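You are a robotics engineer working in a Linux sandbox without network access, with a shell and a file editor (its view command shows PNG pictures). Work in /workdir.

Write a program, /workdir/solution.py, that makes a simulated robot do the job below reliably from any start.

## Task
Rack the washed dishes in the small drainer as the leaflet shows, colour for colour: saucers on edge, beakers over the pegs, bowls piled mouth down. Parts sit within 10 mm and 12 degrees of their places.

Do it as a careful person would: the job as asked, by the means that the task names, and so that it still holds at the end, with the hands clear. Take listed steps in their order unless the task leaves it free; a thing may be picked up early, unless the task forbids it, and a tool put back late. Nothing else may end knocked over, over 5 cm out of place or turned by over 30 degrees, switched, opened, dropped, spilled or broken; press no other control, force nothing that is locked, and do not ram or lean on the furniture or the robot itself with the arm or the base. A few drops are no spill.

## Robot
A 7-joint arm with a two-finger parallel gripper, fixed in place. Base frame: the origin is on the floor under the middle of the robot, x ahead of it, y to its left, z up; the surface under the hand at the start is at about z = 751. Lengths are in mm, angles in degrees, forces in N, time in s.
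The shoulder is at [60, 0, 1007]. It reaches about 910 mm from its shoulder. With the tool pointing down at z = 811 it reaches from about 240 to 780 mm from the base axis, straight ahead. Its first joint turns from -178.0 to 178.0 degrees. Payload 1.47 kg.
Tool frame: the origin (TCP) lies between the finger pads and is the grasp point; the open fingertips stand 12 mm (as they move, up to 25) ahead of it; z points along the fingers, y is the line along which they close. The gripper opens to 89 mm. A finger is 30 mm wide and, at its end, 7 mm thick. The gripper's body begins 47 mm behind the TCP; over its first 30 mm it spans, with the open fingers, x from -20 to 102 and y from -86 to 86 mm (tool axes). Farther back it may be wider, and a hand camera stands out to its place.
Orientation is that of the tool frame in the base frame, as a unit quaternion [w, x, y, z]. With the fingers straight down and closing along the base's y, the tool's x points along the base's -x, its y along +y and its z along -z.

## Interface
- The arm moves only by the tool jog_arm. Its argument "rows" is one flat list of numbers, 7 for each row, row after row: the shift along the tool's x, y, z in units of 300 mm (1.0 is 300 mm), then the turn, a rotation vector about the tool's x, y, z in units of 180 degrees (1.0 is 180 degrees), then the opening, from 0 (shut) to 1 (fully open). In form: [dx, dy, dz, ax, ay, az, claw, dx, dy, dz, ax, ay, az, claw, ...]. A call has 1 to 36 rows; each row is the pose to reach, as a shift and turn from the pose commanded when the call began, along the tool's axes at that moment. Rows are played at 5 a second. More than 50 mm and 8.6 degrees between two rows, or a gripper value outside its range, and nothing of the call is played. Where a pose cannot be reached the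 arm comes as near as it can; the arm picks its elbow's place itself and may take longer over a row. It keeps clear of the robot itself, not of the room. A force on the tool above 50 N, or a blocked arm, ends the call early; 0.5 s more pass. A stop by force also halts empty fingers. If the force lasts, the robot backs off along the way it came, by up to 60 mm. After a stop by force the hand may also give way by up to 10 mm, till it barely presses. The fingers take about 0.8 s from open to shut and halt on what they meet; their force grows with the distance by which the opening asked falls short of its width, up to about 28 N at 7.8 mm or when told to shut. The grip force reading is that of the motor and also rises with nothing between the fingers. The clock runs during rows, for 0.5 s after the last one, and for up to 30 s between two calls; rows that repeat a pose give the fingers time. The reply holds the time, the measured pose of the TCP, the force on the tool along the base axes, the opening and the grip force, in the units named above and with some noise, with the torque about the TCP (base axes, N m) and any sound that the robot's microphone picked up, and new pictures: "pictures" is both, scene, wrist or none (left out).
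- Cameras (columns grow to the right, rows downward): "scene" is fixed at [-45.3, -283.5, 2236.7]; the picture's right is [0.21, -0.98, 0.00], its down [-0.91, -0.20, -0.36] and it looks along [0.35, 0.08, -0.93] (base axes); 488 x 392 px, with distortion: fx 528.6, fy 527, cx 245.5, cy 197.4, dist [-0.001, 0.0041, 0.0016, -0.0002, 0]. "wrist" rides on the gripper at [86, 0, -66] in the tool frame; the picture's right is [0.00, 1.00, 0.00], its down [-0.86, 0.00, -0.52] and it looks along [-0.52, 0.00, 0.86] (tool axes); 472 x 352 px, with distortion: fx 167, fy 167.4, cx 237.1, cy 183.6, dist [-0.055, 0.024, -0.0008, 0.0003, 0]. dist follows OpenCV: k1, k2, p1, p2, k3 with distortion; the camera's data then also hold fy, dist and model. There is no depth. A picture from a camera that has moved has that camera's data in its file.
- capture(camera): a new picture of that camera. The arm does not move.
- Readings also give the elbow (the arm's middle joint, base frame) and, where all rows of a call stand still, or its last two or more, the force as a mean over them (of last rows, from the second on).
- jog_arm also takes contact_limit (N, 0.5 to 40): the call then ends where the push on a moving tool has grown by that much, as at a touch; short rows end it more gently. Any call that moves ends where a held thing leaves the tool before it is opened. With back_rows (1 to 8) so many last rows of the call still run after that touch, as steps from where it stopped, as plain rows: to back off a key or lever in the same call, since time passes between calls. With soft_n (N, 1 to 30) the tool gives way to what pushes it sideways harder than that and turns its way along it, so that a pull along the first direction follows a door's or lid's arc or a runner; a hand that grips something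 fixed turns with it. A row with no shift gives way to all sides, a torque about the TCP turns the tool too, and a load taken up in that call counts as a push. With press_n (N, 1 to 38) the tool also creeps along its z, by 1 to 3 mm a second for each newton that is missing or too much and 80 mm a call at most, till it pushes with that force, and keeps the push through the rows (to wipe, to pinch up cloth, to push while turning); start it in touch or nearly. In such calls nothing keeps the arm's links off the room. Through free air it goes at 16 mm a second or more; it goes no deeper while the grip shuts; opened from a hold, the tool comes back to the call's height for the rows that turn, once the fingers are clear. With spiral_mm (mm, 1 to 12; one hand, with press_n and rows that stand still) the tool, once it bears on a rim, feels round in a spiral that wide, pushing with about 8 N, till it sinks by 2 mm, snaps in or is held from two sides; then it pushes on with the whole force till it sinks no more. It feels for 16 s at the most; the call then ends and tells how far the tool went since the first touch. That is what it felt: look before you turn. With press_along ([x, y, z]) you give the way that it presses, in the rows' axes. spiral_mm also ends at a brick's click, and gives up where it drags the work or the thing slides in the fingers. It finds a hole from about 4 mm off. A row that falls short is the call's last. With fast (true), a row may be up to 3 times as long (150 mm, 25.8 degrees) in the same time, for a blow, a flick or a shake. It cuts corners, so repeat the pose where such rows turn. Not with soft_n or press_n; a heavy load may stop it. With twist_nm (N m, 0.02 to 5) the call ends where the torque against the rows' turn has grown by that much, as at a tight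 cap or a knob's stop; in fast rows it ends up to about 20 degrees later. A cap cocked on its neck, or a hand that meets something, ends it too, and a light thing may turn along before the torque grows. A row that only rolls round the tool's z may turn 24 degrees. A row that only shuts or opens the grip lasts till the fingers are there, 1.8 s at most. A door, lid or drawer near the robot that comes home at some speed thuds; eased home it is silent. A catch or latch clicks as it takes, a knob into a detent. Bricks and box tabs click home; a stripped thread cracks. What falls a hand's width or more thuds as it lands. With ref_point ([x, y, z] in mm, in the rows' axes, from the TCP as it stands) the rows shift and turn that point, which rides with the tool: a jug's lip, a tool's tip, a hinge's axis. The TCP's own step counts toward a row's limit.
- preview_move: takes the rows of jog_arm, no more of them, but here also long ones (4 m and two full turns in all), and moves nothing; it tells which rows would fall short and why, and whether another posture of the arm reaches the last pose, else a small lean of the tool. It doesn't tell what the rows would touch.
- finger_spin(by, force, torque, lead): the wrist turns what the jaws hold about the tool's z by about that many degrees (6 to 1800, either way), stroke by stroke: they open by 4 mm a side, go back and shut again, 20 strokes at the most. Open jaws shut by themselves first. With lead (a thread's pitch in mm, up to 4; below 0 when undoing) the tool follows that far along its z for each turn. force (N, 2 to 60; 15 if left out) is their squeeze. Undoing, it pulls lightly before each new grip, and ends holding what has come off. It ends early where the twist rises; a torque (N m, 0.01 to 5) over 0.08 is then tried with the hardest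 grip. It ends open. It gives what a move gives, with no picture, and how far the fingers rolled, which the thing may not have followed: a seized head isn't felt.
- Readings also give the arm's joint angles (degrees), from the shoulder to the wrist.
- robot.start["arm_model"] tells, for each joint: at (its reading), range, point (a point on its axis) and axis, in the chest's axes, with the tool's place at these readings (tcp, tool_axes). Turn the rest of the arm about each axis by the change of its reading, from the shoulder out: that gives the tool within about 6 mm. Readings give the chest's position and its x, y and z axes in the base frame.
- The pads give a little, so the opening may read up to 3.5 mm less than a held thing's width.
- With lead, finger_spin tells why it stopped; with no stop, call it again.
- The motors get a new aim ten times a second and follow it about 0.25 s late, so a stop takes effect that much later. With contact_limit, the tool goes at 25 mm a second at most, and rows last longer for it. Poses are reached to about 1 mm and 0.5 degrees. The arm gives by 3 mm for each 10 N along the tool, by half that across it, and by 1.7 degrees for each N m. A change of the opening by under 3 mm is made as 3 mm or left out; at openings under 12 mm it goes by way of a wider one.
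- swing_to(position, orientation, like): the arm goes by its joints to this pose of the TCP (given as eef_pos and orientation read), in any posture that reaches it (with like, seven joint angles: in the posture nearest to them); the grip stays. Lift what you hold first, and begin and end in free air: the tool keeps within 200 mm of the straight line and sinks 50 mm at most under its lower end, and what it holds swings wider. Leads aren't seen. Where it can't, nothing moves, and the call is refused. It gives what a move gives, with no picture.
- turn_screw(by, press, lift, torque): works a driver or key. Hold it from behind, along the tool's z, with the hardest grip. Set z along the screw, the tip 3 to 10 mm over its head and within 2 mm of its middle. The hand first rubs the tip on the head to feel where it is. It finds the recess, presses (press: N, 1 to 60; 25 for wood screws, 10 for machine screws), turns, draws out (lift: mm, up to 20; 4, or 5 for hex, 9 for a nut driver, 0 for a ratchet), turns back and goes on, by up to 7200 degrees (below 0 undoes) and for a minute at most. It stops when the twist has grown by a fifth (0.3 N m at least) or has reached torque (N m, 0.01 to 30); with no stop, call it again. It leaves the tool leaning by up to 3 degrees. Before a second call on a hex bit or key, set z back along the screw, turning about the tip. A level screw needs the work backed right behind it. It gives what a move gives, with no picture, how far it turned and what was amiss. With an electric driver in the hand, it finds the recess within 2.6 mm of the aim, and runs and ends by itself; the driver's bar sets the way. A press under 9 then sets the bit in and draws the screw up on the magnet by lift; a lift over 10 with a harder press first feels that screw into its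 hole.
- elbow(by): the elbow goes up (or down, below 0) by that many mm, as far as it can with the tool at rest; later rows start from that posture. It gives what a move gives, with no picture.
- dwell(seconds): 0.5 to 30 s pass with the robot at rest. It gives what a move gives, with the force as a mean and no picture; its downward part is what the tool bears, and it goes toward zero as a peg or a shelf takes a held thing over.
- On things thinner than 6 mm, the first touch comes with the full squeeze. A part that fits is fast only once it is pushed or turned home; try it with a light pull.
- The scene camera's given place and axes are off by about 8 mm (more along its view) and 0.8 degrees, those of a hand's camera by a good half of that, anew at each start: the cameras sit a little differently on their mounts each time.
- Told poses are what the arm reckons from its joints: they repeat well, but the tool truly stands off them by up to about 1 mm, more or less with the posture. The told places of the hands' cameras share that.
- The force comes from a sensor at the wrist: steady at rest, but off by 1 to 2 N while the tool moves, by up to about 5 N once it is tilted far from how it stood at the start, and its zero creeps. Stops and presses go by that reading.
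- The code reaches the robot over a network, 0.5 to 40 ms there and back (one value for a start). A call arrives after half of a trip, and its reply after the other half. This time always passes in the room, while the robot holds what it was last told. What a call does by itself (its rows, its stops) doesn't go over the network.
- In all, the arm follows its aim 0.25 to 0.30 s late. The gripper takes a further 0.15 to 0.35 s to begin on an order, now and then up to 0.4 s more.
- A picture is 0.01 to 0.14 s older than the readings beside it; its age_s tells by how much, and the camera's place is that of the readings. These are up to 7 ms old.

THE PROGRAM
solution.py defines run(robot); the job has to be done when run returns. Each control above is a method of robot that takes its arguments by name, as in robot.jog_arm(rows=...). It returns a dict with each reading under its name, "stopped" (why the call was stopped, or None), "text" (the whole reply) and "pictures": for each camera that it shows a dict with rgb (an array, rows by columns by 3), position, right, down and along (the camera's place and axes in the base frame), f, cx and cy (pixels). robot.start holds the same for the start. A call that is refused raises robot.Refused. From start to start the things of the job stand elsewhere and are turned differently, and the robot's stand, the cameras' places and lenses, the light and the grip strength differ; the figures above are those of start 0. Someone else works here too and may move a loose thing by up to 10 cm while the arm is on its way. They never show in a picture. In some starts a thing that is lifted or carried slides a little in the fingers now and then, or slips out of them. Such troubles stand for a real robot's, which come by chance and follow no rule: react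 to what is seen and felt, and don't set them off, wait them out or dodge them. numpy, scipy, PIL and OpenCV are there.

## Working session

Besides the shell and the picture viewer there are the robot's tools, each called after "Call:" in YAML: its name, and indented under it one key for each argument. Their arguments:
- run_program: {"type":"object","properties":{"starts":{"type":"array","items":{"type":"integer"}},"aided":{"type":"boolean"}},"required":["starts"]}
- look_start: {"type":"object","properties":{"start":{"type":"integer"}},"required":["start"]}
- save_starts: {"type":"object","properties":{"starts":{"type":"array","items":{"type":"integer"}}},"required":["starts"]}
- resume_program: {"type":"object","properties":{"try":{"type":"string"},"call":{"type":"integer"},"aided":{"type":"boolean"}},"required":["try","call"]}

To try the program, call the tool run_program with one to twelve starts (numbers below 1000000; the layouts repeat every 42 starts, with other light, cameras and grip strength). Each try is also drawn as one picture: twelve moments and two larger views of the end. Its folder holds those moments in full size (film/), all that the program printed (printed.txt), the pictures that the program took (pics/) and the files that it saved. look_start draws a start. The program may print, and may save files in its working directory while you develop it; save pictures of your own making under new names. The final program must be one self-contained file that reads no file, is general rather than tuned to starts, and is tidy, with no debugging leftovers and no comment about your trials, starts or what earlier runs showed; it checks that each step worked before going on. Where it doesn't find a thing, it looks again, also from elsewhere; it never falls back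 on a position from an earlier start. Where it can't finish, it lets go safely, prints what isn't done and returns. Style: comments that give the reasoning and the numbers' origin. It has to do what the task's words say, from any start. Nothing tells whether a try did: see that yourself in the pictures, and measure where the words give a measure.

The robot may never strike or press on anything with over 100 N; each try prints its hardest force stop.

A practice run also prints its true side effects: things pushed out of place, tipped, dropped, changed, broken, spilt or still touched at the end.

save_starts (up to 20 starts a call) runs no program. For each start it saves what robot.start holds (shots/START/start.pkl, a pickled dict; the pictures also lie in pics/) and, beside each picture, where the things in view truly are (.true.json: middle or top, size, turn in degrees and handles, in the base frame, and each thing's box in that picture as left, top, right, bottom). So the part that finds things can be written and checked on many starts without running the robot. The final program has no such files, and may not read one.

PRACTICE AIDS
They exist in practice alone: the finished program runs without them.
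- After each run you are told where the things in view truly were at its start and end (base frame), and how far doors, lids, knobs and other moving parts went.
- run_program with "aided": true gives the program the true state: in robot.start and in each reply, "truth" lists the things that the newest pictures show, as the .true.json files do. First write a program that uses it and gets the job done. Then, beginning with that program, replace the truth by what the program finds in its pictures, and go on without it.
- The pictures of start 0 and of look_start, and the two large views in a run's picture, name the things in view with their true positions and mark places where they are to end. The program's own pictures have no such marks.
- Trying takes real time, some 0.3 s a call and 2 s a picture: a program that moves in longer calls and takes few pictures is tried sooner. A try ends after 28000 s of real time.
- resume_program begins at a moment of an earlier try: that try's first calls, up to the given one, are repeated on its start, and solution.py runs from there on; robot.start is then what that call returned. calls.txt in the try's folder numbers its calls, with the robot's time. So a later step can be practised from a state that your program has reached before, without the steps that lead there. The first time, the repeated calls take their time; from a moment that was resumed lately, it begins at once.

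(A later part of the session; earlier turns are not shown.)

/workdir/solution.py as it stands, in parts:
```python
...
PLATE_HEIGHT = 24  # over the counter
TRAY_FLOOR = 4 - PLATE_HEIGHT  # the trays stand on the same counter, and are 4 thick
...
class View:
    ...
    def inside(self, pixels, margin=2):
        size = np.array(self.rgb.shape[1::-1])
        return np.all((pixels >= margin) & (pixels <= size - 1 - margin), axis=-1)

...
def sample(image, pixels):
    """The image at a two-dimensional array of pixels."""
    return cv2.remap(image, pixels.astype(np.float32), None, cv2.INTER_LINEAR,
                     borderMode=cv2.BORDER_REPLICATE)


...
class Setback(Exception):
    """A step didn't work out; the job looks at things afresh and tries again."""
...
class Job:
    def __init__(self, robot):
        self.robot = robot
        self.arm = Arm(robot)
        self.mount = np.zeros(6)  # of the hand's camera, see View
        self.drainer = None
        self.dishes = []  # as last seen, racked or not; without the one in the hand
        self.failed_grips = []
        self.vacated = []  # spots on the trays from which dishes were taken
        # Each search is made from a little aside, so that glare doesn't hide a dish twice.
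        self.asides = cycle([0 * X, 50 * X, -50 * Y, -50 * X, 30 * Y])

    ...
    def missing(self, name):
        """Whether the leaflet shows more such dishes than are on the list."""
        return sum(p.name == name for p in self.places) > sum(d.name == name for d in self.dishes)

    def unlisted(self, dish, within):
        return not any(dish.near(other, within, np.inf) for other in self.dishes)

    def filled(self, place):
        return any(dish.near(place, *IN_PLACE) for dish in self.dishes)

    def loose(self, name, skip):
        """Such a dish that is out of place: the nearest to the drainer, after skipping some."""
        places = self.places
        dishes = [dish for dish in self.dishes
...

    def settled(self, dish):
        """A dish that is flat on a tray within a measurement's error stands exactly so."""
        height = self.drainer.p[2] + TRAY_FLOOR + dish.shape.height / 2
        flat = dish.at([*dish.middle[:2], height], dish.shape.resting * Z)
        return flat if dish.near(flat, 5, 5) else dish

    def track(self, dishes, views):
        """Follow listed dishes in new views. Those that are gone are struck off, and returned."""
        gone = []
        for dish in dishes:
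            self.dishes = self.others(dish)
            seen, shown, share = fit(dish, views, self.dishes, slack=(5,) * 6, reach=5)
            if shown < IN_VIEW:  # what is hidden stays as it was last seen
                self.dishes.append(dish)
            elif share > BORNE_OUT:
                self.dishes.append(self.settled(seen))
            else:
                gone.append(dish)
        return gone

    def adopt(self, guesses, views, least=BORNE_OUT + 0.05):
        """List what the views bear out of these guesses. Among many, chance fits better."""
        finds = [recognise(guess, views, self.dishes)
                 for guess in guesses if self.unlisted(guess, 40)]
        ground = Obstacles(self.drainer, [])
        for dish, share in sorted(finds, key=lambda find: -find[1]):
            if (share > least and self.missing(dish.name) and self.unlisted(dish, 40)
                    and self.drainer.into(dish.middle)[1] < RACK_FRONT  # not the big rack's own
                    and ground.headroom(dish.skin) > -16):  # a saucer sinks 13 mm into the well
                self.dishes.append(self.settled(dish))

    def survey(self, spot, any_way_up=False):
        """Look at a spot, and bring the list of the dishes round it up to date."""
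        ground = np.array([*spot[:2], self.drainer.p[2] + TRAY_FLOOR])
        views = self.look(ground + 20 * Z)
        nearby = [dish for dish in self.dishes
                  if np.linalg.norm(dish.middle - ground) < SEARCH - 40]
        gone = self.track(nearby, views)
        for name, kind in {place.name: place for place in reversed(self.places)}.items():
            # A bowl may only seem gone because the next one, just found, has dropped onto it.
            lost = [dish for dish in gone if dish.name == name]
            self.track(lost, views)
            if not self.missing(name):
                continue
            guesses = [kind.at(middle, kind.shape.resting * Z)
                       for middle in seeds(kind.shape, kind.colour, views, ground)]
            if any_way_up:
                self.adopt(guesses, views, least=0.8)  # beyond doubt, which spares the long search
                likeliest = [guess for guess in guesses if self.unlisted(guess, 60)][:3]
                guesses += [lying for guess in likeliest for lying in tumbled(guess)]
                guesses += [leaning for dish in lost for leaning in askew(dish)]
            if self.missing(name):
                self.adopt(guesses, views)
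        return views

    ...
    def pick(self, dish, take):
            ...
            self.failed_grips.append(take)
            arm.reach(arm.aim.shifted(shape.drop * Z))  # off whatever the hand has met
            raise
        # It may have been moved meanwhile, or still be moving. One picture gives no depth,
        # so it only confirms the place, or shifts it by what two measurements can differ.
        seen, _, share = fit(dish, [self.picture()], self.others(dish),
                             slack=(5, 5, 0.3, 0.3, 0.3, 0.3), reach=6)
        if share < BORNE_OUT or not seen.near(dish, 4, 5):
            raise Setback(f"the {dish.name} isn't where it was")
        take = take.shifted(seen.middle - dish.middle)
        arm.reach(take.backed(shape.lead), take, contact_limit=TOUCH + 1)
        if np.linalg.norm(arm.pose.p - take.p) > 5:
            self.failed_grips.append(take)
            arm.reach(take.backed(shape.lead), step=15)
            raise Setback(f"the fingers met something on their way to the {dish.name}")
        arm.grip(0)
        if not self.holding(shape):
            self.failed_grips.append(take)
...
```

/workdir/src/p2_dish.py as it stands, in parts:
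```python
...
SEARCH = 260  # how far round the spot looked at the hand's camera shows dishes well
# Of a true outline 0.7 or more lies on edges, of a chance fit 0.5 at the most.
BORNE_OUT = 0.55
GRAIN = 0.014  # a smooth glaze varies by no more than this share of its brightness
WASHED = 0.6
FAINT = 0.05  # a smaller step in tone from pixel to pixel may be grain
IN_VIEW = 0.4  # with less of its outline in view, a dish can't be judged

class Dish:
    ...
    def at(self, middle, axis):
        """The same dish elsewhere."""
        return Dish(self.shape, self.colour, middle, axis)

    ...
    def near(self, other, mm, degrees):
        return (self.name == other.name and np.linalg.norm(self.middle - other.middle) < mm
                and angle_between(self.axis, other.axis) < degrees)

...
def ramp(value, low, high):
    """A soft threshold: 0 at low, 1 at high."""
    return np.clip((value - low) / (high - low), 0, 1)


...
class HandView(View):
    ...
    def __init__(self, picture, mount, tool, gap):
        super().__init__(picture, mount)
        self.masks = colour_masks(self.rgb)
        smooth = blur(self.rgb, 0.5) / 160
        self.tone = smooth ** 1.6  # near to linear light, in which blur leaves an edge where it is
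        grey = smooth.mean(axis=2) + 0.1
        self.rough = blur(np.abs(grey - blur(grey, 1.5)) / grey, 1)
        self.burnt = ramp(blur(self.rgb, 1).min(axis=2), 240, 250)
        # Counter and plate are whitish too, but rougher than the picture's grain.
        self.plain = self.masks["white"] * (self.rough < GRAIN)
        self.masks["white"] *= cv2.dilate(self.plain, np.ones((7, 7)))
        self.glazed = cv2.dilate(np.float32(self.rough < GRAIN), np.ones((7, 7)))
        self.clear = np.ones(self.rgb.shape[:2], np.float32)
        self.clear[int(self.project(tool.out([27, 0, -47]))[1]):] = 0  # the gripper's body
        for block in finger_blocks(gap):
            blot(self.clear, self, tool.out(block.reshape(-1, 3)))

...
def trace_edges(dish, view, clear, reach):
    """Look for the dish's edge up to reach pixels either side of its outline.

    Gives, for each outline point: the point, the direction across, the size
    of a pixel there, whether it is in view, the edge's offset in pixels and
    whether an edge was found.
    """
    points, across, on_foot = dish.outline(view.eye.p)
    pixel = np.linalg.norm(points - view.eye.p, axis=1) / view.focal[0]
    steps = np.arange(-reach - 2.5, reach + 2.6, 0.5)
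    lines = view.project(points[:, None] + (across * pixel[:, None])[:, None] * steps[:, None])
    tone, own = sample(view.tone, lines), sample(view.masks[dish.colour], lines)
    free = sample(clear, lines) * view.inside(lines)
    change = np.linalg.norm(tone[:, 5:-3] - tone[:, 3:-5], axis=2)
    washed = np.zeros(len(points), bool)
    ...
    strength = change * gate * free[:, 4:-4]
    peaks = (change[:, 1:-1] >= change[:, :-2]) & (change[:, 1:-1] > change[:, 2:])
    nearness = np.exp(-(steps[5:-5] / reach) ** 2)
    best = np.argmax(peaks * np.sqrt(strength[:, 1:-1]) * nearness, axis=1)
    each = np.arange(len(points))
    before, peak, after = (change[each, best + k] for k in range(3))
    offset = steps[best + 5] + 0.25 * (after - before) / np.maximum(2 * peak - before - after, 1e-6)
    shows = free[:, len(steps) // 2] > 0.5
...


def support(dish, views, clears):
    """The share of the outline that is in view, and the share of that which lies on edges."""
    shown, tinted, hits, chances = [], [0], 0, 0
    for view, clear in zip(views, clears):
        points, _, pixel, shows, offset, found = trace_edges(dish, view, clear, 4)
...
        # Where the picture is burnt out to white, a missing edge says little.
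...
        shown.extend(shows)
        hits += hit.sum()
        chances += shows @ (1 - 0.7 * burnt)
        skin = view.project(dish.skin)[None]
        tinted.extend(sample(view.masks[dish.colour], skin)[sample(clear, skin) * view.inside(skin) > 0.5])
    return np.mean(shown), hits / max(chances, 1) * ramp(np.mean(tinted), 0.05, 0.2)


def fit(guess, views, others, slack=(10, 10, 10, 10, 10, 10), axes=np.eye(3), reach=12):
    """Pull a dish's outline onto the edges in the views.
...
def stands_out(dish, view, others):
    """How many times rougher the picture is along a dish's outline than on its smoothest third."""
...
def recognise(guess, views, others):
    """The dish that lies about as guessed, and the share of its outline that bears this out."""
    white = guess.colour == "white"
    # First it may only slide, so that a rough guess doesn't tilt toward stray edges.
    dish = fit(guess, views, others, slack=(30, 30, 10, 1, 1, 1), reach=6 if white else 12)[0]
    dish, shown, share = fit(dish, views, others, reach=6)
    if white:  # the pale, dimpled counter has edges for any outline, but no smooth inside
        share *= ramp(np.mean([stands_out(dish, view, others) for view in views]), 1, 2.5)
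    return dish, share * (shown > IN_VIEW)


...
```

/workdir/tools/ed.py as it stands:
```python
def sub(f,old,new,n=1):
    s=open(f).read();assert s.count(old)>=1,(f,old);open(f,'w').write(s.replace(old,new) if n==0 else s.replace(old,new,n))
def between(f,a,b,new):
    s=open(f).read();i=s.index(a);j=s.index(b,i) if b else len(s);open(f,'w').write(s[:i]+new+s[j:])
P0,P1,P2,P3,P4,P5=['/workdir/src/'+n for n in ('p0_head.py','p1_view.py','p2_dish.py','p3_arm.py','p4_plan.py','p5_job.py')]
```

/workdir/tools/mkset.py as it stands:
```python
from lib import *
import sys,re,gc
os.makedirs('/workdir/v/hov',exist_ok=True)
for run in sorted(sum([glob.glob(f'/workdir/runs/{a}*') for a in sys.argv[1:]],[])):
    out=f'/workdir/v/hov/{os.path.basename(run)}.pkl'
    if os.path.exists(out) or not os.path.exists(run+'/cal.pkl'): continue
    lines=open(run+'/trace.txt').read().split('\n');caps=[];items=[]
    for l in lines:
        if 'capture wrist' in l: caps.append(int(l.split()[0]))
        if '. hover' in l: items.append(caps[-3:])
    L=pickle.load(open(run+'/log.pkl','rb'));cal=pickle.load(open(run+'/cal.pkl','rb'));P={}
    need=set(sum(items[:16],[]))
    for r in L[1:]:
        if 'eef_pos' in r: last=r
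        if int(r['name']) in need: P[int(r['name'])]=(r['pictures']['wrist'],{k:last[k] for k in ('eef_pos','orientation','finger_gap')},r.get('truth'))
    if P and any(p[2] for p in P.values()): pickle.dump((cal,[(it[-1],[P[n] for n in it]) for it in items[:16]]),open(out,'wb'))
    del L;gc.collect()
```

View /workdir/v/hov.png

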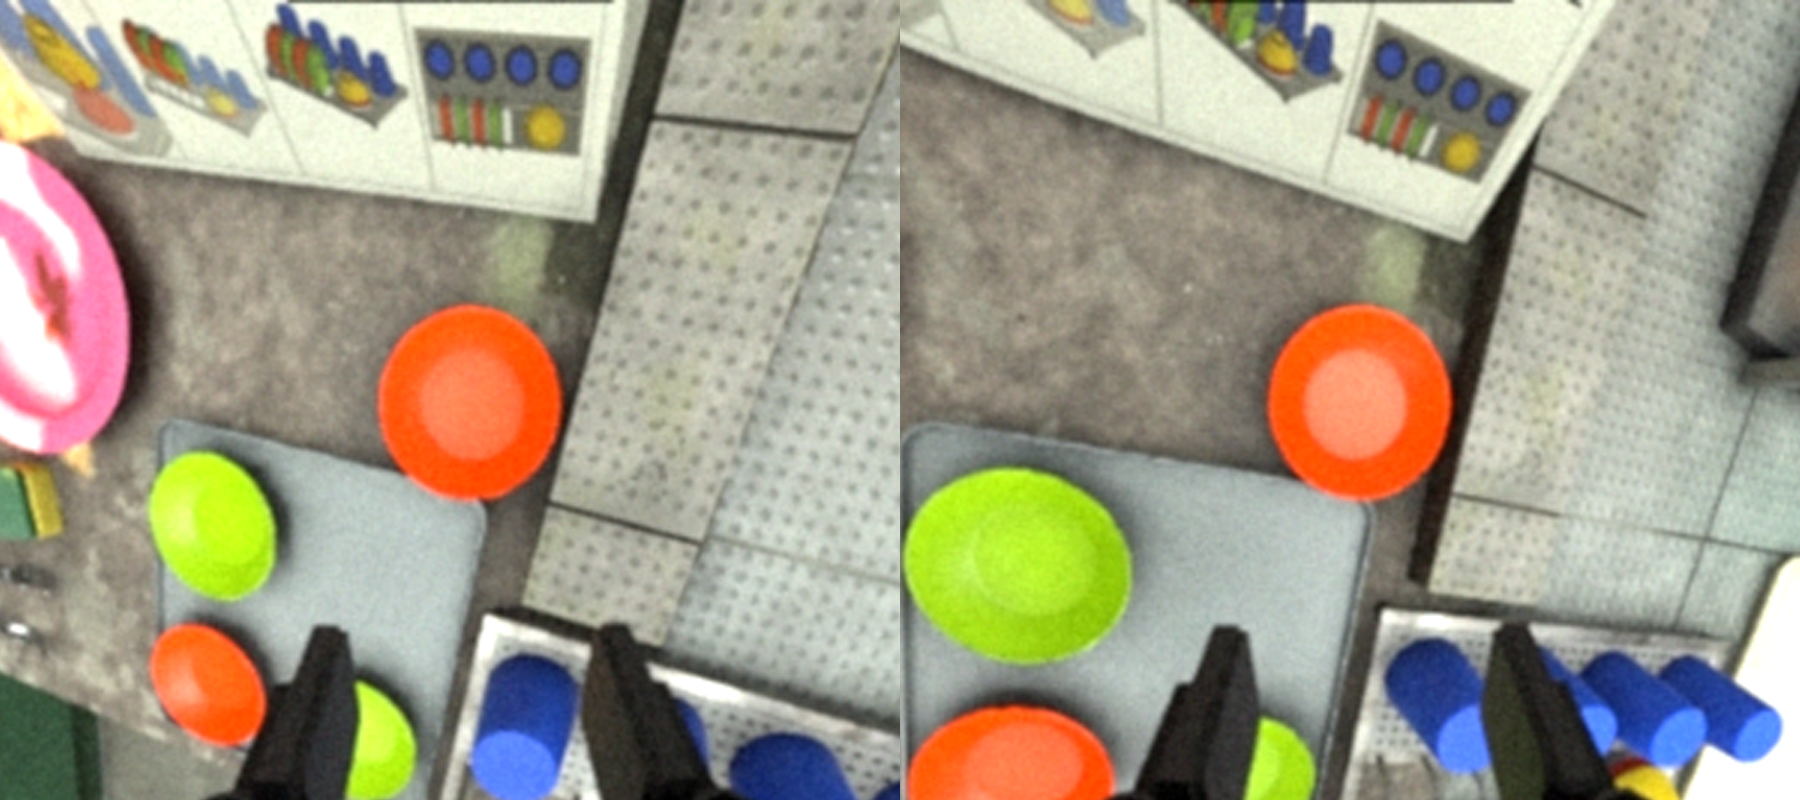

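```bash
cd /workdir/tools && python - <<'EOF'
from ed import *
sub(P2,"WASHED = 0.6\nFAINT = 0.05  # a smaller step in tone from pixel to pixel may be grain\n",
"""FAINT = 0.05  # a smaller step in tone from one pixel to the next may be grain
WASHED = 0.7  # what an edge counts for without the dish's colour: it may be something else's
""")
sub(P2,'''        self.plain = self.masks["white"] * (self.rough < GRAIN)
        self.masks["white"] *= cv2.dilate(self.plain, np.ones((7, 7)))
        self.glazed = cv2.dilate(np.float32(self.rough < GRAIN), np.ones((7, 7)))
''','''        self.plain = self.masks["white"] * (self.rough < GRAIN)
        to_edges = np.ones((7, 7))  # an edge itself is rough for 3 pixels either side
        self.masks["white"] *= cv2.dilate(self.plain, to_edges)
        self.glazed = cv2.dilate(np.float32(self.rough < GRAIN), to_edges)
''')
sub(P2,'''    whether an edge was found.
''','''    what that edge counts for, 0 if none was found.
''')
sub(P2,'''    found = shows & peaks[each, best] & (strength[each, best + 1] > FAINT)
''','''    found = shows & peaks[each, best] & (strength[each, best + 1] > FAINT)
''')
sub(P2,'''        tinted.extend(sample(view.masks[dish.colour], skin)[sample(clear, skin) * view.inside(skin) > 0.5])
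    return np.mean(shown), hits / max(chances, 1) * ramp(np.mean(tinted), 0.05, 0.2)
''','''        free = sample(clear, skin) * view.inside(skin) > 0.5
        tinted.extend(sample(view.masks[dish.colour], skin)[free])
    # However washed out, a fifth of it has to show its colour, or it is another dish.
    return np.mean(shown), hits / max(chances, 1) * ramp(np.mean(tinted), 0.05, 0.2)
''')
between(P2,'''    white = guess.colour == "white"
    # First''','''    return dish, share * (shown''','''    # First it may only slide, so that a rough guess doesn't tilt toward stray edges.
    dish = fit(guess, views, others, slack=(30, 30, 10, 1, 1, 1),
               reach=6 if guess.colour == "white" else 12)[0]
    dish, shown, share = fit(dish, views, others, reach=6)
    # A dimpled counter or a printed packet has edges for any outline, but no smooth inside.
    share *= ramp(np.mean([stands_out(dish, view, others) for view in views]), 1, 2.5)
''')
sub(P5,'''        self.failed_grips = []
''','''        self.failed_grips = []
        self.doubted = []  # dishes as measured that a last look didn't bear out
''')
between(P5,'''    def settled(self''','''    def track(self''','''    def settled(self, dish):
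        """A dish that is flat on a tray or the counter within a measurement's error stands so."""
        heights = self.drainer.p[2] + dish.shape.height / 2 + np.array([TRAY_FLOOR, -PLATE_HEIGHT])
        height = heights[np.argmin(np.abs(heights - dish.middle[2]))]
        flat = dish.at([*dish.middle[:2], height], dish.shape.resting * Z)
        return flat if dish.near(flat, 5, 5) else dish

''')
between(P5,'''    def unlisted(self''','''    def filled(self''','''    def unlisted(self, dish, within):
        return not any(dish.near(other, within, np.inf) for other in self.dishes)

    def overlaps(self, dish):
        """Whether a listed dish of another shape fills that space; only like shapes nest."""
        return any(other.shape is not dish.shape and np.linalg.norm(other.middle - dish.middle) < 30
                   for other in self.dishes)

''')
sub(P5,'''            if (share > least and self.missing(dish.name) and self.unlisted(dish, 40)
''','''            if (share > least and self.missing(dish.name) and self.unlisted(dish, 40)
                    and (share > BEYOND_DOUBT or not self.overlaps(dish))
''')
sub(P5,'''                self.adopt(guesses, views, least=0.8)  # beyond doubt, which spares the long search
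''','''                self.adopt(guesses, views, least=BEYOND_DOUBT)  # which spares the long search
''')
sub(P2,'''# Of a true outline 0.7 or more lies on edges, of a chance fit 0.5 at the most.
BORNE_OUT = 0.55
''','''# Of a true outline 0.7 or more lies on edges, of a chance fit 0.5 at the most. Only laid round
# another dish of much the same hue does it get to 0.7 as well.
BORNE_OUT, BEYOND_DOUBT = 0.55, 0.8
''')
sub(P5,'''        for name, kind in {place.name: place for place in reversed(self.places)}.items():
''','''        # Bowls come before the saucers that they might pass for, and from the pile's top down.
        kinds = sorted(reversed(self.places), key=lambda place: place.shape.radius)
        for name, kind in {kind.name: kind for kind in kinds}.items():
''')
sub(P5,'''            raise Setback(f"the {dish.name} isn't where it was")
''','''            if not any(dish.near(doubted, 3, 5) for doubted in self.doubted):
                self.doubted.append(dish)
                raise Setback(f"the {dish.name} doesn't show where it was")
            seen = dish  # measured in the same place again since: it is this picture that is poor
''')
EOF
cd .. && sed -n '/^def trace_edges/,/^def fit/p' src/p2_dish.py; awk 'length>100' src/*.py; cat src/p*.py tools/spy.py > solution.py
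```

```text
def trace_edges(dish, view, clear, reach):
    """Look for the dish's edge up to reach pixels either side of its outline.

    Gives, for each outline point: the point, the direction across, the size
    of a pixel there, whether it is in view, the edge's offset in pixels and
    what that edge counts for, 0 if none was found.
    """
    points, across, on_foot = dish.outline(view.eye.p)
    pixel = np.linalg.norm(points - view.eye.p, axis=1) / view.focal[0]
    steps = np.arange(-reach - 2.5, reach + 2.6, 0.5)
    lines = view.project(points[:, None] + (across * pixel[:, None])[:, None] * steps[:, None])
    tone, own = sample(view.tone, lines), sample(view.masks[dish.colour], lines)
    free = sample(clear, lines) * view.inside(lines)
    change = np.linalg.norm(tone[:, 5:-3] - tone[:, 3:-5], axis=2)
    washed = np.zeros(len(points), bool)
    # Samples are half a pixel apart: [:-8] lies 2 pixels inside a candidate, [8:] as far outside.
    if dish.colour == "white":  # white may stand before white
        gate = own[:, :-8].copy()
    else:
        # Any other colour has to fall off there. Gloss greys the last pixels before the
        # edge, so look 3 more inward; a shadow keeps the dish's tint, but is much darker.
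        amount = own * np.ptp(tone, axis=2)
        within, has = (ndimage.maximum_filter1d(values, 7, origin=3, mode="nearest")[:, :-8]
                       for values in (amount, own))
        gate = ramp(has, 0.1, 0.5) * ramp(amount[:, 8:] / (within + 1e-3), 0.7, 0.4)
        if reach <= 4:
            # Sun and gloss can wash the colour out of half a dish. Close to the outline,
            # the edge of anything smooth will do there.
            washed = (np.max(change * gate, axis=1) < FAINT) & ~on_foot
            gate[washed] = (sample(view.glazed, lines)[:, :-8] * (1 - own[:, 8:]))[washed]
    # The foot ring's top catches more light than what lies round it.
    gate[on_foot] = (tone[:, 3:-5].sum(axis=2) > tone[:, 5:-3].sum(axis=2))[on_foot]
    strength = change * gate * free[:, 4:-4]
    peaks = (change[:, 1:-1] >= change[:, :-2]) & (change[:, 1:-1] > change[:, 2:])
    nearness = np.exp(-(steps[5:-5] / reach) ** 2)
    best = np.argmax(peaks * np.sqrt(strength[:, 1:-1]) * nearness, axis=1)
    each = np.arange(len(points))
    before, peak, after = (change[each, best + k] for k in range(3))
    offset = steps[best + 5] + 0.25 * (after - before) / np.maximum(2 * peak - before - after, 1e-6)
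    shows = free[:, len(steps) // 2] > 0.5
    found = shows & peaks[each, best] & (strength[each, best + 1] > FAINT)
    return points, across, pixel, shows, offset * found, found * np.where(washed, WASHED, 1)


def support(dish, views, clears):
    """The share of the outline that is in view, and the share of that which lies on edges."""
    shown, tinted, hits, chances = [], [0], 0, 0
    for view, clear in zip(views, clears):
        points, _, pixel, shows, offset, found = trace_edges(dish, view, clear, 4)
        hit = found * (np.abs(offset) < np.maximum(1, 1.5 / pixel))
        # Where the picture is burnt out to white, a missing edge says little.
        burnt = sample(view.burnt, view.project(points)[None])[0] * (hit == 0)
        shown.extend(shows)
        hits += hit.sum()
        chances += shows @ (1 - 0.7 * burnt)
        skin = view.project(dish.skin)[None]
        free = sample(clear, skin) * view.inside(skin) > 0.5
        tinted.extend(sample(view.masks[dish.colour], skin)[free])
    # However washed out, a fifth of it has to show its colour, or it is another dish.
    return np.mean(shown), hits / max(chances, 1) * ramp(np.mean(tinted), 0.05, 0.2)


def fit(guess, views, others, slack=(10, 10, 10, 10, 10, 10), axes=np.eye(3), reach=12):
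```

Call:
run_program:
  starts: [31,36,39,1002,1003,1007,1027,1029,1039,1040]
  aided: true

```text
start 31: the program ran to its end; ended at 412 s after 282 calls; force stops 0; side effects: none; picture: runs/032_start31/film.png
truly, at the start (base frame, mm): small steel drainer middle [454.0, 288.0, 789.0], turned -58.0 degrees; orange saucer middle [205.0, 610.0, 761.0], turned -60.0 degrees; green saucer middle [275.0, 489.0, 761.0], turned -20.0 degrees; orange saucer middle [403.0, 564.0, 761.0], turned 20.0 degrees; green saucer middle [333.0, 684.0, 761.0], turned 60.0 degrees; blue beaker middle [707.0, 135.0, 787.0], turned -58.0 degrees; blue beaker middle [754.0, 60.0, 787.0], turned -33.0 degrees; blue beaker middle [801.0, -14.0, 787.0], turned -8.0 degrees; blue beaker middle [716.0, -67.0, 787.0], turned 17.0 degrees; white dip bowl middle [629.0, 53.0, 771.0], turned -58.0 degrees; red dip bowl middle [533.0, 7.0, 771.0], turned -58.0 degrees; yellow dip bowl middle [609.0, -104.0, 771.0], turned -58.0 degrees
truly, at the end (base frame, mm): small steel drainer middle [454.0, 288.0, 789.0], turned -58.0 degrees; orange saucer middle [373.0, 308.0, 812.0], turned -146.0 degrees; green saucer middle [353.0, 341.0, 812.0], turned -146.0 degrees; orange saucer middle [332.0, 373.0, 812.0], turned 30.0 degrees; green saucer middle [393.0, 276.0, 812.0], turned 31.0 degrees; blue beaker middle [431.0, 427.0, 807.0], turned 32.0 degrees; blue beaker middle [478.0, 355.0, 807.0], turned 72.0 degrees; blue beaker middle [571.0, 210.0, 807.0], turned -8.0 degrees; blue beaker middle [523.0, 282.0, 807.0], turned 17.0 degrees; white dip bowl middle [457.0, 182.0, 791.0], turned -27.0 degrees; red dip bowl middle [457.0, 182.0, 804.0], turned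 -26.0 degrees; yellow dip bowl middle [457.0, 182.0, 817.0], turned -13.0 degrees; grey tray middle [304.0, 587.0, 751.0], turned -60.0 degrees; cream tray middle [661.0, 2.0, 751.0], turned -58.0 degrees
All dishes are racked.

start 36: the program ran to its end; ended at 688 s after 508 calls; force stops 0; side effects: none; picture: runs/032_start36/film.png
truly, at the start (base frame, mm): small steel drainer middle [423.0, -14.0, 785.0], turned -78.0 degrees; orange saucer middle [300.0, 369.0, 757.0], turned -78.0 degrees; green saucer middle [330.0, 232.0, 757.0], turned -38.0 degrees; orange saucer middle [610.0, 249.0, 753.0], turned -178.0 degrees; green saucer middle [445.0, 400.0, 757.0], turned 42.0 degrees; blue beaker middle [620.0, -251.0, 784.0], turned -79.0 degrees; blue beaker middle [636.0, -337.0, 784.0], turned -54.0 degrees; blue beaker middle [653.0, -424.0, 784.0], turned -29.0 degrees; blue beaker middle [555.0, -442.0, 784.0], turned -4.0 degrees; white dip bowl middle [517.0, -299.0, 768.0], turned -79.0 degrees; red dip bowl middle [411.0, -307.0, 768.0], turned -79.0 degrees; yellow dip bowl middle [442.0, -437.0, 768.0], turned -79.0 degrees; cream tray middle [528.0, -358.0, 747.0], turned -79.0 degrees
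truly, at the end (base frame, mm): small steel drainer middle [423.0, -14.0, 785.0], turned -78.0 degrees; orange saucer middle [337.0, 107.0, 808.0], turned -165.0 degrees; green saucer middle [346.0, 70.0, 809.0], turned 2.0 degrees; orange saucer middle [614.0, 250.0, 753.0], turned -178.0 degrees; green saucer middle [361.0, -4.0, 809.0], turned 12.0 degrees; blue beaker middle [450.0, 124.0, 804.0], turned 5.0 degrees; blue beaker middle [469.0, 40.0, 804.0], turned -10.0 degrees; blue beaker middle [505.0, -128.0, 804.0], turned 1.0 degrees; blue beaker middle [487.0, -44.0, 804.0], turned 16.0 degrees; white dip bowl middle [389.0, -116.0, 788.0], turned -69.0 degrees; red dip bowl middle [390.0, -116.0, 801.0], turned -49.0 degrees; yellow dip bowl middle [389.0, -115.0, 814.0], turned -49.0 degrees; grey tray middle [387.0, 316.0, 747.0], turned -78.0 degrees
Setback: the white bowl doesn't show where it was
Setback: stopped in row 6: the held thing left the tool; the commanded pose is now the measured one
Setback: the fingers met something on their way to the orange saucer
Setback: the fingers met something on their way to the orange saucer
Setback: the fingers met something on their way to the orange saucer
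Setback: the fingers met something on their way to the orange saucer
Setback: the hand can't get at the orange saucer as it lies
Setback: the fingers met something on their way to the orange saucer
Setback: the fingers met something on their way to the orange saucer
Setback: the hand can't get at the orange saucer as it lies
Setback: the hand can't get at the orange saucer as it lies
Setback: the hand can't get at the orange saucer as it lies
Not racked: orange saucer.

start 39: the program ran to its end; ended at 458 s after 315 calls; force stops 0; side effects: none; picture: runs/032_start39/film.png
truly, at the start (base frame, mm): small steel drainer middle [434.0, 210.0, 801.0], turned -54.0 degrees; orange saucer middle [168.0, 512.0, 773.0], turned -54.0 degrees; green saucer middle [250.0, 398.0, 773.0], turned -14.0 degrees; orange saucer middle [370.0, 485.0, 773.0], turned 26.0 degrees; green saucer middle [288.0, 598.0, 773.0], turned 66.0 degrees; blue beaker middle [704.0, 81.0, 800.0], turned -55.0 degrees; blue beaker middle [755.0, 9.0, 800.0], turned -30.0 degrees; blue beaker middle [806.0, -63.0, 800.0], turned -5.0 degrees; blue beaker middle [724.0, -121.0, 800.0], turned 20.0 degrees; white dip bowl middle [630.0, -6.0, 784.0], turned -55.0 degrees; red dip bowl middle [537.0, -57.0, 784.0], turned -55.0 degrees; yellow dip bowl middle [619.0, -163.0, 784.0], turned -55.0 degrees; cream tray middle [665.0, -55.0, 763.0], turned -55.0 degrees
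truly, at the end (base frame, mm): small steel drainer middle [434.0, 210.0, 801.0], turned -54.0 degrees; orange saucer middle [352.0, 225.0, 825.0], turned -143.0 degrees; green saucer middle [329.0, 256.0, 825.0], turned -142.0 degrees; orange saucer middle [307.0, 286.0, 825.0], turned 34.0 degrees; green saucer middle [374.0, 194.0, 824.0], turned 35.0 degrees; blue beaker middle [403.0, 348.0, 820.0], turned 35.0 degrees; blue beaker middle [454.0, 278.0, 820.0], turned 0.0 degrees; blue beaker middle [556.0, 138.0, 820.0], turned 10.0 degrees; blue beaker middle [504.0, 209.0, 820.0], turned 36.0 degrees; white dip bowl middle [444.0, 105.0, 804.0], turned -40.0 degrees; red dip bowl middle [444.0, 105.0, 817.0], turned -39.0 degrees; yellow dip bowl middle [445.0, 104.0, 830.0], turned -25.0 degrees; grey tray middle [269.0, 498.0, 763.0], turned -54.0 degrees; cream tray middle [665.0, -55.0, 763.0], turned -55.0 degrees
Setback: the blue beaker doesn't show where it was
All dishes are racked.

start 1002: the program ran to its end; ended at 643 s after 464 calls; force stops 0; side effects: none; picture: runs/032_start1002/film.png
truly, at the start (base frame, mm): small steel drainer middle [423.0, -14.0, 787.0], turned -78.0 degrees; orange saucer middle [300.0, 369.0, 759.0], turned -78.0 degrees; green saucer middle [330.0, 232.0, 759.0], turned -38.0 degrees; orange saucer middle [610.0, 248.0, 755.0], turned -178.0 degrees; green saucer middle [445.0, 400.0, 759.0], turned 42.0 degrees; blue beaker middle [620.0, -251.0, 786.0], turned -79.0 degrees; blue beaker middle [636.0, -337.0, 786.0], turned -54.0 degrees; blue beaker middle [653.0, -424.0, 786.0], turned -29.0 degrees; blue beaker middle [555.0, -442.0, 786.0], turned -4.0 degrees; white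 dip bowl middle [517.0, -299.0, 770.0], turned -79.0 degrees; red dip bowl middle [411.0, -307.0, 770.0], turned -79.0 degrees; yellow dip bowl middle [442.0, -437.0, 770.0], turned -79.0 degrees; cream tray middle [528.0, -358.0, 749.0], turned -79.0 degrees
truly, at the end (base frame, mm): small steel drainer middle [423.0, -14.0, 787.0], turned -78.0 degrees; orange saucer middle [337.0, 107.0, 811.0], turned -167.0 degrees; green saucer middle [346.0, 69.0, 811.0], turned -11.0 degrees; orange saucer middle [613.0, 250.0, 755.0], turned -178.0 degrees; green saucer middle [361.0, -5.0, 811.0], turned 12.0 degrees; blue beaker middle [449.0, 124.0, 806.0], turned 11.0 degrees; blue beaker middle [468.0, 41.0, 806.0], turned -9.0 degrees; blue beaker middle [506.0, -128.0, 806.0], turned 0.0 degrees; blue beaker middle [486.0, -43.0, 806.0], turned 11.0 degrees; white dip bowl middle [389.0, -116.0, 790.0], turned -66.0 degrees; red dip bowl middle [390.0, -116.0, 803.0], turned -34.0 degrees; yellow dip bowl middle [389.0, -115.0, 816.0], turned -49.0 degrees; grey tray middle [388.0, 316.0, 749.0], turned -78.0 degrees
Setback: the fingers met something on their way to the orange saucer
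Setback: the fingers met something on their way to the orange saucer
Setback: the fingers met something on their way to the orange saucer
Setback: the fingers met something on their way to the orange saucer
Setback: the hand can't get at the orange saucer as it lies
Setback: the fingers met something on their way to the orange saucer
Setback: the fingers met something on their way to the orange saucer
Setback: the hand can't get at the orange saucer as it lies
Setback: the hand can't get at the orange saucer as it lies
Setback: the hand can't get at the orange saucer as it lies
Not racked: orange saucer.

start 1003: the program ran to its end; ended at 453 s after 307 calls; force stops 0; side effects: none; picture: runs/032_start1003/film.png
truly, at the start (base frame, mm): small steel drainer middle [373.0, 251.0, 794.0], turned -58.0 degrees; orange saucer middle [125.0, 568.0, 766.0], turned -58.0 degrees; green saucer middle [201.0, 450.0, 766.0], turned -18.0 degrees; orange saucer middle [449.0, 564.0, 763.0], turned -92.0 degrees; green saucer middle [250.0, 647.0, 766.0], turned 62.0 degrees; blue beaker middle [628.0, 99.0, 793.0], turned -54.0 degrees; blue beaker middle [680.0, 28.0, 793.0], turned -29.0 degrees; blue beaker middle [732.0, -43.0, 793.0], turned -4.0 degrees; blue beaker middle [651.0, -102.0, 793.0], turned 21.0 degrees; white dip bowl middle [556.0, 12.0, 777.0], turned -54.0 degrees; red dip bowl middle [463.0, -41.0, 777.0], turned -54.0 degrees; yellow dip bowl middle [546.0, -146.0, 777.0], turned -54.0 degrees; cream tray middle [591.0, -37.0, 756.0], turned -54.0 degrees
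truly, at the end (base frame, mm): small steel drainer middle [373.0, 251.0, 794.0], turned -58.0 degrees; orange saucer middle [292.0, 271.0, 818.0], turned -146.0 degrees; green saucer middle [271.0, 303.0, 818.0], turned -144.0 degrees; orange saucer middle [251.0, 335.0, 818.0], turned -148.0 degrees; green saucer middle [312.0, 238.0, 818.0], turned 31.0 degrees; blue beaker middle [349.0, 390.0, 813.0], turned 51.0 degrees; blue beaker middle [396.0, 318.0, 813.0], turned 91.0 degrees; blue beaker middle [490.0, 174.0, 813.0], turned 41.0 degrees; blue beaker middle [443.0, 246.0, 813.0], turned 36.0 degrees; white dip bowl middle [377.0, 145.0, 797.0], turned -7.0 degrees; red dip bowl middle [378.0, 145.0, 810.0], turned -24.0 degrees; yellow dip bowl middle [377.0, 143.0, 823.0], turned -9.0 degrees; grey tray middle [227.0, 550.0, 756.0], turned -57.0 degrees
Setback: stopped in row 13: the held thing left the tool; the commanded pose is now the measured one
All dishes are racked.

start 1007: the program ran to its end; ended at 422 s after 284 calls; force stops 0; side effects: none; picture: runs/032_start1007/film.png
truly, at the start (base frame, mm): small steel drainer middle [467.0, 252.0, 793.0], turned -54.0 degrees; orange saucer middle [198.0, 551.0, 765.0], turned -54.0 degrees; green saucer middle [281.0, 439.0, 765.0], turned -14.0 degrees; orange saucer middle [400.0, 526.0, 765.0], turned 26.0 degrees; green saucer middle [317.0, 639.0, 765.0], turned 66.0 degrees; blue beaker middle [745.0, 114.0, 791.0], turned -56.0 degrees; blue beaker middle [794.0, 41.0, 791.0], turned -31.0 degrees; blue beaker middle [843.0, -32.0, 791.0], turned -6.0 degrees; blue beaker middle [760.0, -88.0, 791.0], turned 19.0 degrees; white dip bowl middle [669.0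, 29.0, 775.0], turned -56.0 degrees; red dip bowl middle [575.0, -20.0, 775.0], turned -56.0 degrees; yellow dip bowl middle [655.0, -128.0, 775.0], turned -56.0 degrees; cream tray middle [703.0, -21.0, 754.0], turned -56.0 degrees
truly, at the end (base frame, mm): small steel drainer middle [467.0, 252.0, 793.0], turned -54.0 degrees; orange saucer middle [385.0, 267.0, 816.0], turned -141.0 degrees; green saucer middle [361.0, 296.0, 816.0], turned -139.0 degrees; orange saucer middle [339.0, 328.0, 816.0], turned 35.0 degrees; green saucer middle [407.0, 236.0, 816.0], turned 35.0 degrees; blue beaker middle [435.0, 389.0, 811.0], turned 19.0 degrees; blue beaker middle [486.0, 321.0, 811.0], turned 59.0 degrees; blue beaker middle [588.0, 183.0, 811.0], turned -21.0 degrees; blue beaker middle [536.0, 251.0, 811.0], turned 4.0 degrees; white dip bowl middle [478.0, 146.0, 795.0], turned -41.0 degrees; red dip bowl middle [477.0, 146.0, 808.0], turned -26.0 degrees; yellow dip bowl middle [477.0, 146.0, 821.0], turned -26.0 degrees; grey tray middle [299.0, 539.0, 754.0], turned -54.0 degrees
All dishes are racked.

start 1027: the program ran to its end; ended at 426 s after 284 calls; force stops 0; side effects: none; picture: runs/032_start1027/film.png
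truly, at the start (base frame, mm): small steel drainer middle [376.0, -152.0, 795.0], turned -105.0 degrees; orange saucer middle [441.0, 245.0, 767.0], turned -105.0 degrees; green saucer middle [405.0, 110.0, 767.0], turned -65.0 degrees; orange saucer middle [548.0, 72.0, 767.0], turned -25.0 degrees; green saucer middle [584.0, 207.0, 767.0], turned 15.0 degrees; blue beaker middle [458.0, -429.0, 793.0], turned -105.0 degrees; blue beaker middle [435.0, -514.0, 793.0], turned -80.0 degrees; blue beaker middle [413.0, -599.0, 793.0], turned -55.0 degrees; blue beaker middle [316.0, -573.0, 793.0], turned -30.0 degrees; white dip bowl middle [344.0, -428.0, 777.0], turned -105.0 degrees; red dip bowl middle [245.0, -389.0, 777.0], turned -105.0 degrees; yellow dip bowl middle [216.0, -520.0, 777.0], turned -105.0 degrees; cream tray middle [329.0, -486.0, 757.0], turned -105.0 degrees
truly, at the end (base frame, mm): small steel drainer middle [376.0, -152.0, 795.0], turned -105.0 degrees; orange saucer middle [336.0, -79.0, 818.0], turned 166.0 degrees; green saucer middle [345.0, -42.0, 818.0], turned -15.0 degrees; orange saucer middle [355.0, -5.0, 818.0], turned -18.0 degrees; green saucer middle [326.0, -116.0, 818.0], turned -16.0 degrees; blue beaker middle [463.0, -41.0, 813.0], turned 0.0 degrees; blue beaker middle [442.0, -125.0, 813.0], turned -35.0 degrees; blue beaker middle [397.0, -291.0, 813.0], turned -10.0 degrees; blue beaker middle [419.0, -207.0, 813.0], turned -29.0 degrees; white dip bowl middle [300.0, -226.0, 797.0], turned -91.0 degrees; red dip bowl middle [301.0, -227.0, 810.0], turned -90.0 degrees; yellow dip bowl middle [300.0, -226.0, 823.0], turned -89.0 degrees; grey tray middle [495.0, 158.0, 757.0], turned -105.0 degrees; cream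 tray middle [329.0, -486.0, 757.0], turned -105.0 degrees
All dishes are racked.

start 1029: the program ran to its end; ended at 475 s after 329 calls; force stops 0; side effects: none; picture: runs/032_start1029/film.png
truly, at the start (base frame, mm): small steel drainer middle [454.0, 351.0, 797.0], turned -60.0 degrees; orange saucer middle [218.0, 676.0, 769.0], turned -60.0 degrees; green saucer middle [289.0, 555.0, 769.0], turned -20.0 degrees; orange saucer middle [416.0, 630.0, 769.0], turned 20.0 degrees; green saucer middle [345.0, 751.0, 769.0], turned 60.0 degrees; blue beaker middle [704.0, 199.0, 796.0], turned -59.0 degrees; blue beaker middle [750.0, 124.0, 796.0], turned -34.0 degrees; blue beaker middle [796.0, 49.0, 796.0], turned -9.0 degrees; blue beaker middle [710.0, -3.0, 796.0], turned 16.0 degrees; white dip bowl middle [625.0, 118.0, 780.0], turned -59.0 degrees; red dip bowl middle [528.0, 73.0, 780.0], turned -59.0 degrees; yellow dip bowl middle [603.0, -38.0, 780.0], turned -59.0 degrees; cream tray middle [656.0, 67.0, 759.0], turned -59.0 degrees
truly, at the end (base frame, mm): small steel drainer middle [454.0, 351.0, 797.0], turned -60.0 degrees; orange saucer middle [374.0, 373.0, 821.0], turned -149.0 degrees; green saucer middle [354.0, 406.0, 820.0], turned -147.0 degrees; orange saucer middle [335.0, 439.0, 821.0], turned 28.0 degrees; green saucer middle [393.0, 341.0, 821.0], turned 29.0 degrees; blue beaker middle [437.0, 490.0, 816.0], turned 46.0 degrees; blue beaker middle [480.0, 417.0, 816.0], turned 87.0 degrees; blue beaker middle [566.0, 268.0, 816.0], turned -54.0 degrees; blue beaker middle [524.0, 342.0, 816.0], turned 76.0 degrees; white dip bowl middle [454.0, 245.0, 800.0], turned -44.0 degrees; red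 dip bowl middle [453.0, 245.0, 813.0], turned -28.0 degrees; yellow dip bowl middle [451.0, 244.0, 826.0], turned 3.0 degrees; grey tray middle [317.0, 653.0, 759.0], turned -60.0 degrees; cream tray middle [656.0, 67.0, 759.0], turned -59.0 degrees
Setback: the arm fell short of its aim
Setback: the blue beaker doesn't show where it was
All dishes are racked.

start 1039: the program ran to its end; ended at 481 s after 330 calls; force stops 0; side effects: none; picture: runs/032_start1039/film.png
truly, at the start (base frame, mm): small steel drainer middle [454.0, 288.0, 791.0], turned -58.0 degrees; orange saucer middle [205.0, 610.0, 763.0], turned -60.0 degrees; green saucer middle [275.0, 489.0, 763.0], turned -20.0 degrees; orange saucer middle [403.0, 564.0, 763.0], turned 20.0 degrees; green saucer middle [333.0, 684.0, 763.0], turned 60.0 degrees; blue beaker middle [707.0, 135.0, 790.0], turned -58.0 degrees; blue beaker middle [754.0, 60.0, 790.0], turned -33.0 degrees; blue beaker middle [801.0, -14.0, 790.0], turned -8.0 degrees; blue beaker middle [716.0, -67.0, 790.0], turned 17.0 degrees; white dip bowl middle [629.0, 53.0, 774.0], turned -58.0 degrees; red dip bowl middle [533.0, 7.0, 774.0], turned -58.0 degrees; yellow dip bowl middle [609.0, -104.0, 774.0], turned -58.0 degrees
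truly, at the end (base frame, mm): small steel drainer middle [454.0, 288.0, 791.0], turned -58.0 degrees; orange saucer middle [373.0, 309.0, 815.0], turned -147.0 degrees; green saucer middle [353.0, 341.0, 815.0], turned -146.0 degrees; orange saucer middle [332.0, 373.0, 815.0], turned 30.0 degrees; green saucer middle [393.0, 276.0, 815.0], turned 31.0 degrees; blue beaker middle [432.0, 428.0, 810.0], turned 32.0 degrees; blue beaker middle [477.0, 354.0, 810.0], turned 90.0 degrees; blue beaker middle [571.0, 210.0, 810.0], turned -8.0 degrees; blue beaker middle [524.0, 282.0, 810.0], turned 16.0 degrees; white dip bowl middle [457.0, 182.0, 794.0], turned -25.0 degrees; red dip bowl middle [457.0, 182.0, 807.0], turned -38.0 degrees; yellow dip bowl middle [457.0, 182.0, 820.0], turned -33.0 degrees; grey tray middle [304.0, 587.0, 753.0], turned -60.0 degrees; cream tray middle [661.0, 2.0, 753.0], turned -58.0 degrees
Setback: stopped in row 5: the held thing left the tool; the commanded pose is now the measured one
Setback: stopped in row 7: the held thing left the tool; the commanded pose is now the measured one
All dishes are racked.

start 1040: the program ran to its end; ended at 432 s after 284 calls; force stops 0; side effects: none; picture: runs/032_start1040/film.png
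truly, at the start (base frame, mm): small steel drainer middle [332.0, 409.0, 804.0], turned -45.0 degrees; orange saucer middle [21.0, 663.0, 776.0], turned -45.0 degrees; green saucer middle [120.0, 564.0, 776.0], turned -5.0 degrees; orange saucer middle [225.0, 669.0, 776.0], turned 35.0 degrees; green saucer middle [125.0, 768.0, 776.0], turned 75.0 degrees; blue beaker middle [624.0, 327.0, 803.0], turned -47.0 degrees; blue beaker middle [684.0, 263.0, 803.0], turned -22.0 degrees; blue beaker middle [743.0, 198.0, 803.0], turned 3.0 degrees; blue beaker middle [670.0, 130.0, 803.0], turned 28.0 degrees; white dip bowl middle [562.0, 232.0, 787.0], turned -47.0 degrees; red dip bowl middle [476.0, 169.0, 787.0], turned -47.0 degrees; yellow dip bowl middle [571.0, 75.0, 787.0], turned -47.0 degrees; grey tray middle [123.0, 666.0, 766.0], turned -45.0 degrees
truly, at the end (base frame, mm): small steel drainer middle [332.0, 409.0, 804.0], turned -45.0 degrees; orange saucer middle [249.0, 410.0, 827.0], turned -135.0 degrees; green saucer middle [222.0, 437.0, 827.0], turned -132.0 degrees; orange saucer middle [195.0, 463.0, 827.0], turned 41.0 degrees; green saucer middle [276.0, 383.0, 827.0], turned 43.0 degrees; blue beaker middle [279.0, 539.0, 823.0], turned 73.0 degrees; blue beaker middle [341.0, 478.0, 823.0], turned 112.0 degrees; blue beaker middle [464.0, 359.0, 823.0], turned 32.0 degrees; blue beaker middle [402.0, 418.0, 823.0], turned 103.0 degrees; white dip bowl middle [360.0, 306.0, 807.0], turned -33.0 degrees; red dip bowl middle [360.0, 305.0, 820.0], turned -17.0 degrees; yellow dip bowl middle [359.0, 306.0, 833.0], turned -17.0 degrees; grey tray middle [123.0, 666.0, 766.0], turned -45.0 degrees; cream tray middle [603.0, 188.0, 766.0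], turned -47.0 degrees
All dishes are racked.
```

```bash
cd /workdir; cd tools && python rep.py 029
```

```text
(no output)
```

```bash
cd /workdir/tools && python rep.py 032 | grep -v "met something\|can't get" | cut -c1-150; grep -B3 "met something" ../runs/032_start1002/trace.txt | cut -c1-150 | head -30;  grep -B3 "fell short" ../runs/032_start1029/trace.txt | cut -c1-330
```

```text
032_start31 1/0 1/0 1/0 2/0 1/0 1/0 1/0 4/2 4/1 3/2 3/2 | elbow 1090 swings 4 noway 0 t 412.4
032_start1027 1/0 2/0 1/0 1/0 1/0 2/0 1/0 4/2 4/2 4/3 4/2 | elbow 1125 swings 6 noway 0 t 426.5
032_start1040 0/0 1/0 1/0 1/0 1/0 1/0 1/0 3/2 4/2 4/2 4/1 | elbow 1117 swings 6 noway 0 t 431.9
032_start1007 1/0 1/0 1/0 1/0 1/0 1/0 1/0 4/1 3/3 4/2 3/2 | elbow 1097 swings 5 noway 0 t 422.3
032_start39 1/0 0/0 1/0 2/0 1/0 1/0 1/0 3/1 3/1 3/1 3/2 | elbow 1123 swings 8 noway 0 t 458.1
     27 . found yellow bowl ([411.0, -68.6, 3.7], [0.0, 0.0, -1.0]) 0.68
     69 . hover [-0.3 -0.4  0. ] 1.0 0.49
     69 # Setback: the blue beaker doesn't show where it was
     89 . hover [ 0.  -0.3  0. ] 1.0 0.5
032_start1039 1/0 1/0 0/0 1/0 0/0 0/0 0/0 4/2 4/1 4/1 3/2 | elbow 1092 swings 6 noway 0 t 480.5
     60 # Setback: stopped in row 5: the held thing left the tool; the commanded pose is now the measured one
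     65 . found blue beaker ([357.3, 132.8, 18.1], [-0.0, 0.0, -1.0]) 0.99
     176 # Setback: stopped in row 7: the held thing left the tool; the commanded pose is now the measured one
     181 . found red bowl ([264.9, -70.9, 3.0], [-0.0, 0.0, -1.0]) 0.95
032_start1003 1/0 1/0 1/0 1/0 1/0 1/0 1/0 4/2 4/3 4/3 4/3 | elbow 1138 swings 5 noway 0 t 453.3
     131 # Setback: stopped in row 13: the held thing left the tool; the commanded pose is now the measured one
     136 . found white bowl ([127.7, -51.2, 31.2], [-0.14, -0.02, -0.99]) 0.89
032_start1029 1/0 2/0 1/0 2/0 2/0 2/0 3/0 3/2 3/2 3/2 3/1 | elbow 1067 swings 5 noway 0 t 475.2
     111 # Setback: the arm fell short of its aim
     116 . found blue beaker ([431.9, 143.5, 18.2], [0.0, 0.0, -1.0]) 0.97
     131 # Setback: the blue beaker doesn't show where it was
     136 . found blue beaker ([357.4, 94.0, 18.6], [-0.01, -0.0, -1.0]) 0.99
     289 . hover [ 1.9 -0.9  0. ] 0.88 0.92
032_start1002 0/0 1/0 1/0 1/0 1/0 1/0 1/0 4/1 3/3 79/1 3/1 | elbow 1124 swings 19 noway 0 t 643.0
032_start36 0/0 1/0 1/0 1/0 1/0 1/0 1/0 4/3 4/1 80/3 4/0 | elbow 1125 swings 21 noway 0 t 687.6
     128 . hover [ 0.9 -0.9 -0. ] 1.0 0.38
     128 # Setback: the white bowl doesn't show where it was
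     133 . found white bowl ([360.3, 68.3, 5.5], [0.0, 0.0, -1.0]) 0.9
     152 # Setback: stopped in row 6: the held thing left the tool; the commanded pose is now the measured one
     157 . found white bowl ([360.9, 69.2, 5.3], [0.0, -0.0, -1.0]) 0.92
   . hover [ 0.7 -0.2  0. ] 0.88 0.88
198 jog_a 3 t 278.9 [544.7, 266.9, 782.6] F [-0.5, 2.0, 0.2] gap 13.6 0.1 J [11, 28, 27, 122, -95, 43, 40] stopped in row 3: TOUCH
199 jog_a 3 t 280.0 [527.9, 269.9, 796.6] F [-1.2, 1.6, -0.5] gap 14.0 0.1 J [11, 25, 28, 125, -93, 43, 39] 
   # Setback: the fingers met something on their way to the orange saucer
--
   . hover [ 0.7 -0.   0. ] 0.88 0.9
221 jog_a 3 t 311.1 [545.2, 231.2, 780.2] F [-0.5, 0.8, 0.3] gap 13.6 0.1 J [24, 23, 0, 123, -149, 12, 66] stopped in row 3: TOUCH
222 jog_a 3 t 312.2 [529.2, 227.3, 798.2] F [-0.5, 1.2, -0.8] gap 14.0 0.1 J [25, 18, -1, 127, -147, 11, 65] 
   # Setback: the fingers met something on their way to the orange saucer
--
   . hover [ 1.  -0.1  0. ] 0.88 0.9
290 jog_a 3 t 418.1 [548.7, 267.7, 781.6] F [-0.3, 2.3, 1.1] gap 13.6 0.0 J [47, 27, -13, 122, -86, 27, 40] stopped in row 3: TOUCH
291 jog_a 3 t 419.3 [530.9, 270.9, 797.0] F [-1.2, 2.0, -0.1] gap 14.0 0.0 J [48, 23, -12, 125, -83, 29, 38] 
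   # Setback: the fingers met something on their way to the orange saucer
--
   . hover [ 1.3  0.1 -0. ] 0.88 0.92
312 jog_a 3 t 446.7 [547.7, 232.5, 782.3] F [-0.5, 0.8, -0.7] gap 14.0 0.1 J [7, 24, 16, 125, -142, 16, 54] stopped in row 3: TOUCH
313 jog_a 3 t 447.8 [532.0, 227.8, 797.2] F [-0.2, 0.8, -1.4] gap 14.0 0.0 J [7, 19, 16, 128, -140, 14, 53] 
   # Setback: the fingers met something on their way to the orange saucer
--
   . hover [ 1.2 -0.6  0. ] 0.86 0.86
351 jog_a 3 t 495.6 [548.1, 267.2, 782.6] F [-1.1, 0.9, 1.3] gap 13.6 0.0 J [43, 26, -8, 122, -87, 29, 40] stopped in row 3: TOUCH
352 jog_a 3 t 496.7 [530.6, 271.0, 797.2] F [-1.3, 1.9, -0.6] gap 14.0 0.0 J [44, 22, -7, 125, -84, 30, 38] 
   # Setback: the fingers met something on their way to the orange saucer
--
   . hover [0.7 0.1 0. ] 0.86 0.8
373 jog_a 3 t 526.0 [547.0, 232.3, 781.5] F [-1.1, 1.0, 0.6] gap 13.6 0.0 J [25, 23, -1, 123, -150, 12, 67] stopped in row 3: TOUCH
374 jog_a 3 t 527.2 [531.2, 228.2, 798.0] F [-0.8, 0.9, -1.2] gap 14.0 0.1 J [27, 19, -2, 127, -147, 11, 65] 
   # Setback: the fingers met something on their way to the orange saucer
109 jog_a 3 t 171.5 [794.4, 49.2, 819.5] F [-0.5, 0.1, 0.0] gap 58.0 28.3 J [-2, 59, 10, 54, -4, 58, -25] stopped in row 3: TOUCH
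110 jog_a 3 t 173.0 [794.4, 49.2, 819.5] F [-0.1, 0.3, -0.4] gap 76.0 0.1 J [-2, 59, 10, 54, -4, 58, -25] 
111 jog_a 5 t 174.6 [787.8, 44.4, 869.1] F [-0.1, 0.6, -0.3] gap 76.0 0.0 J [-3, 54, 10, 55, -4, 62, -26] 
   # Setback: the arm fell short of its aim
```

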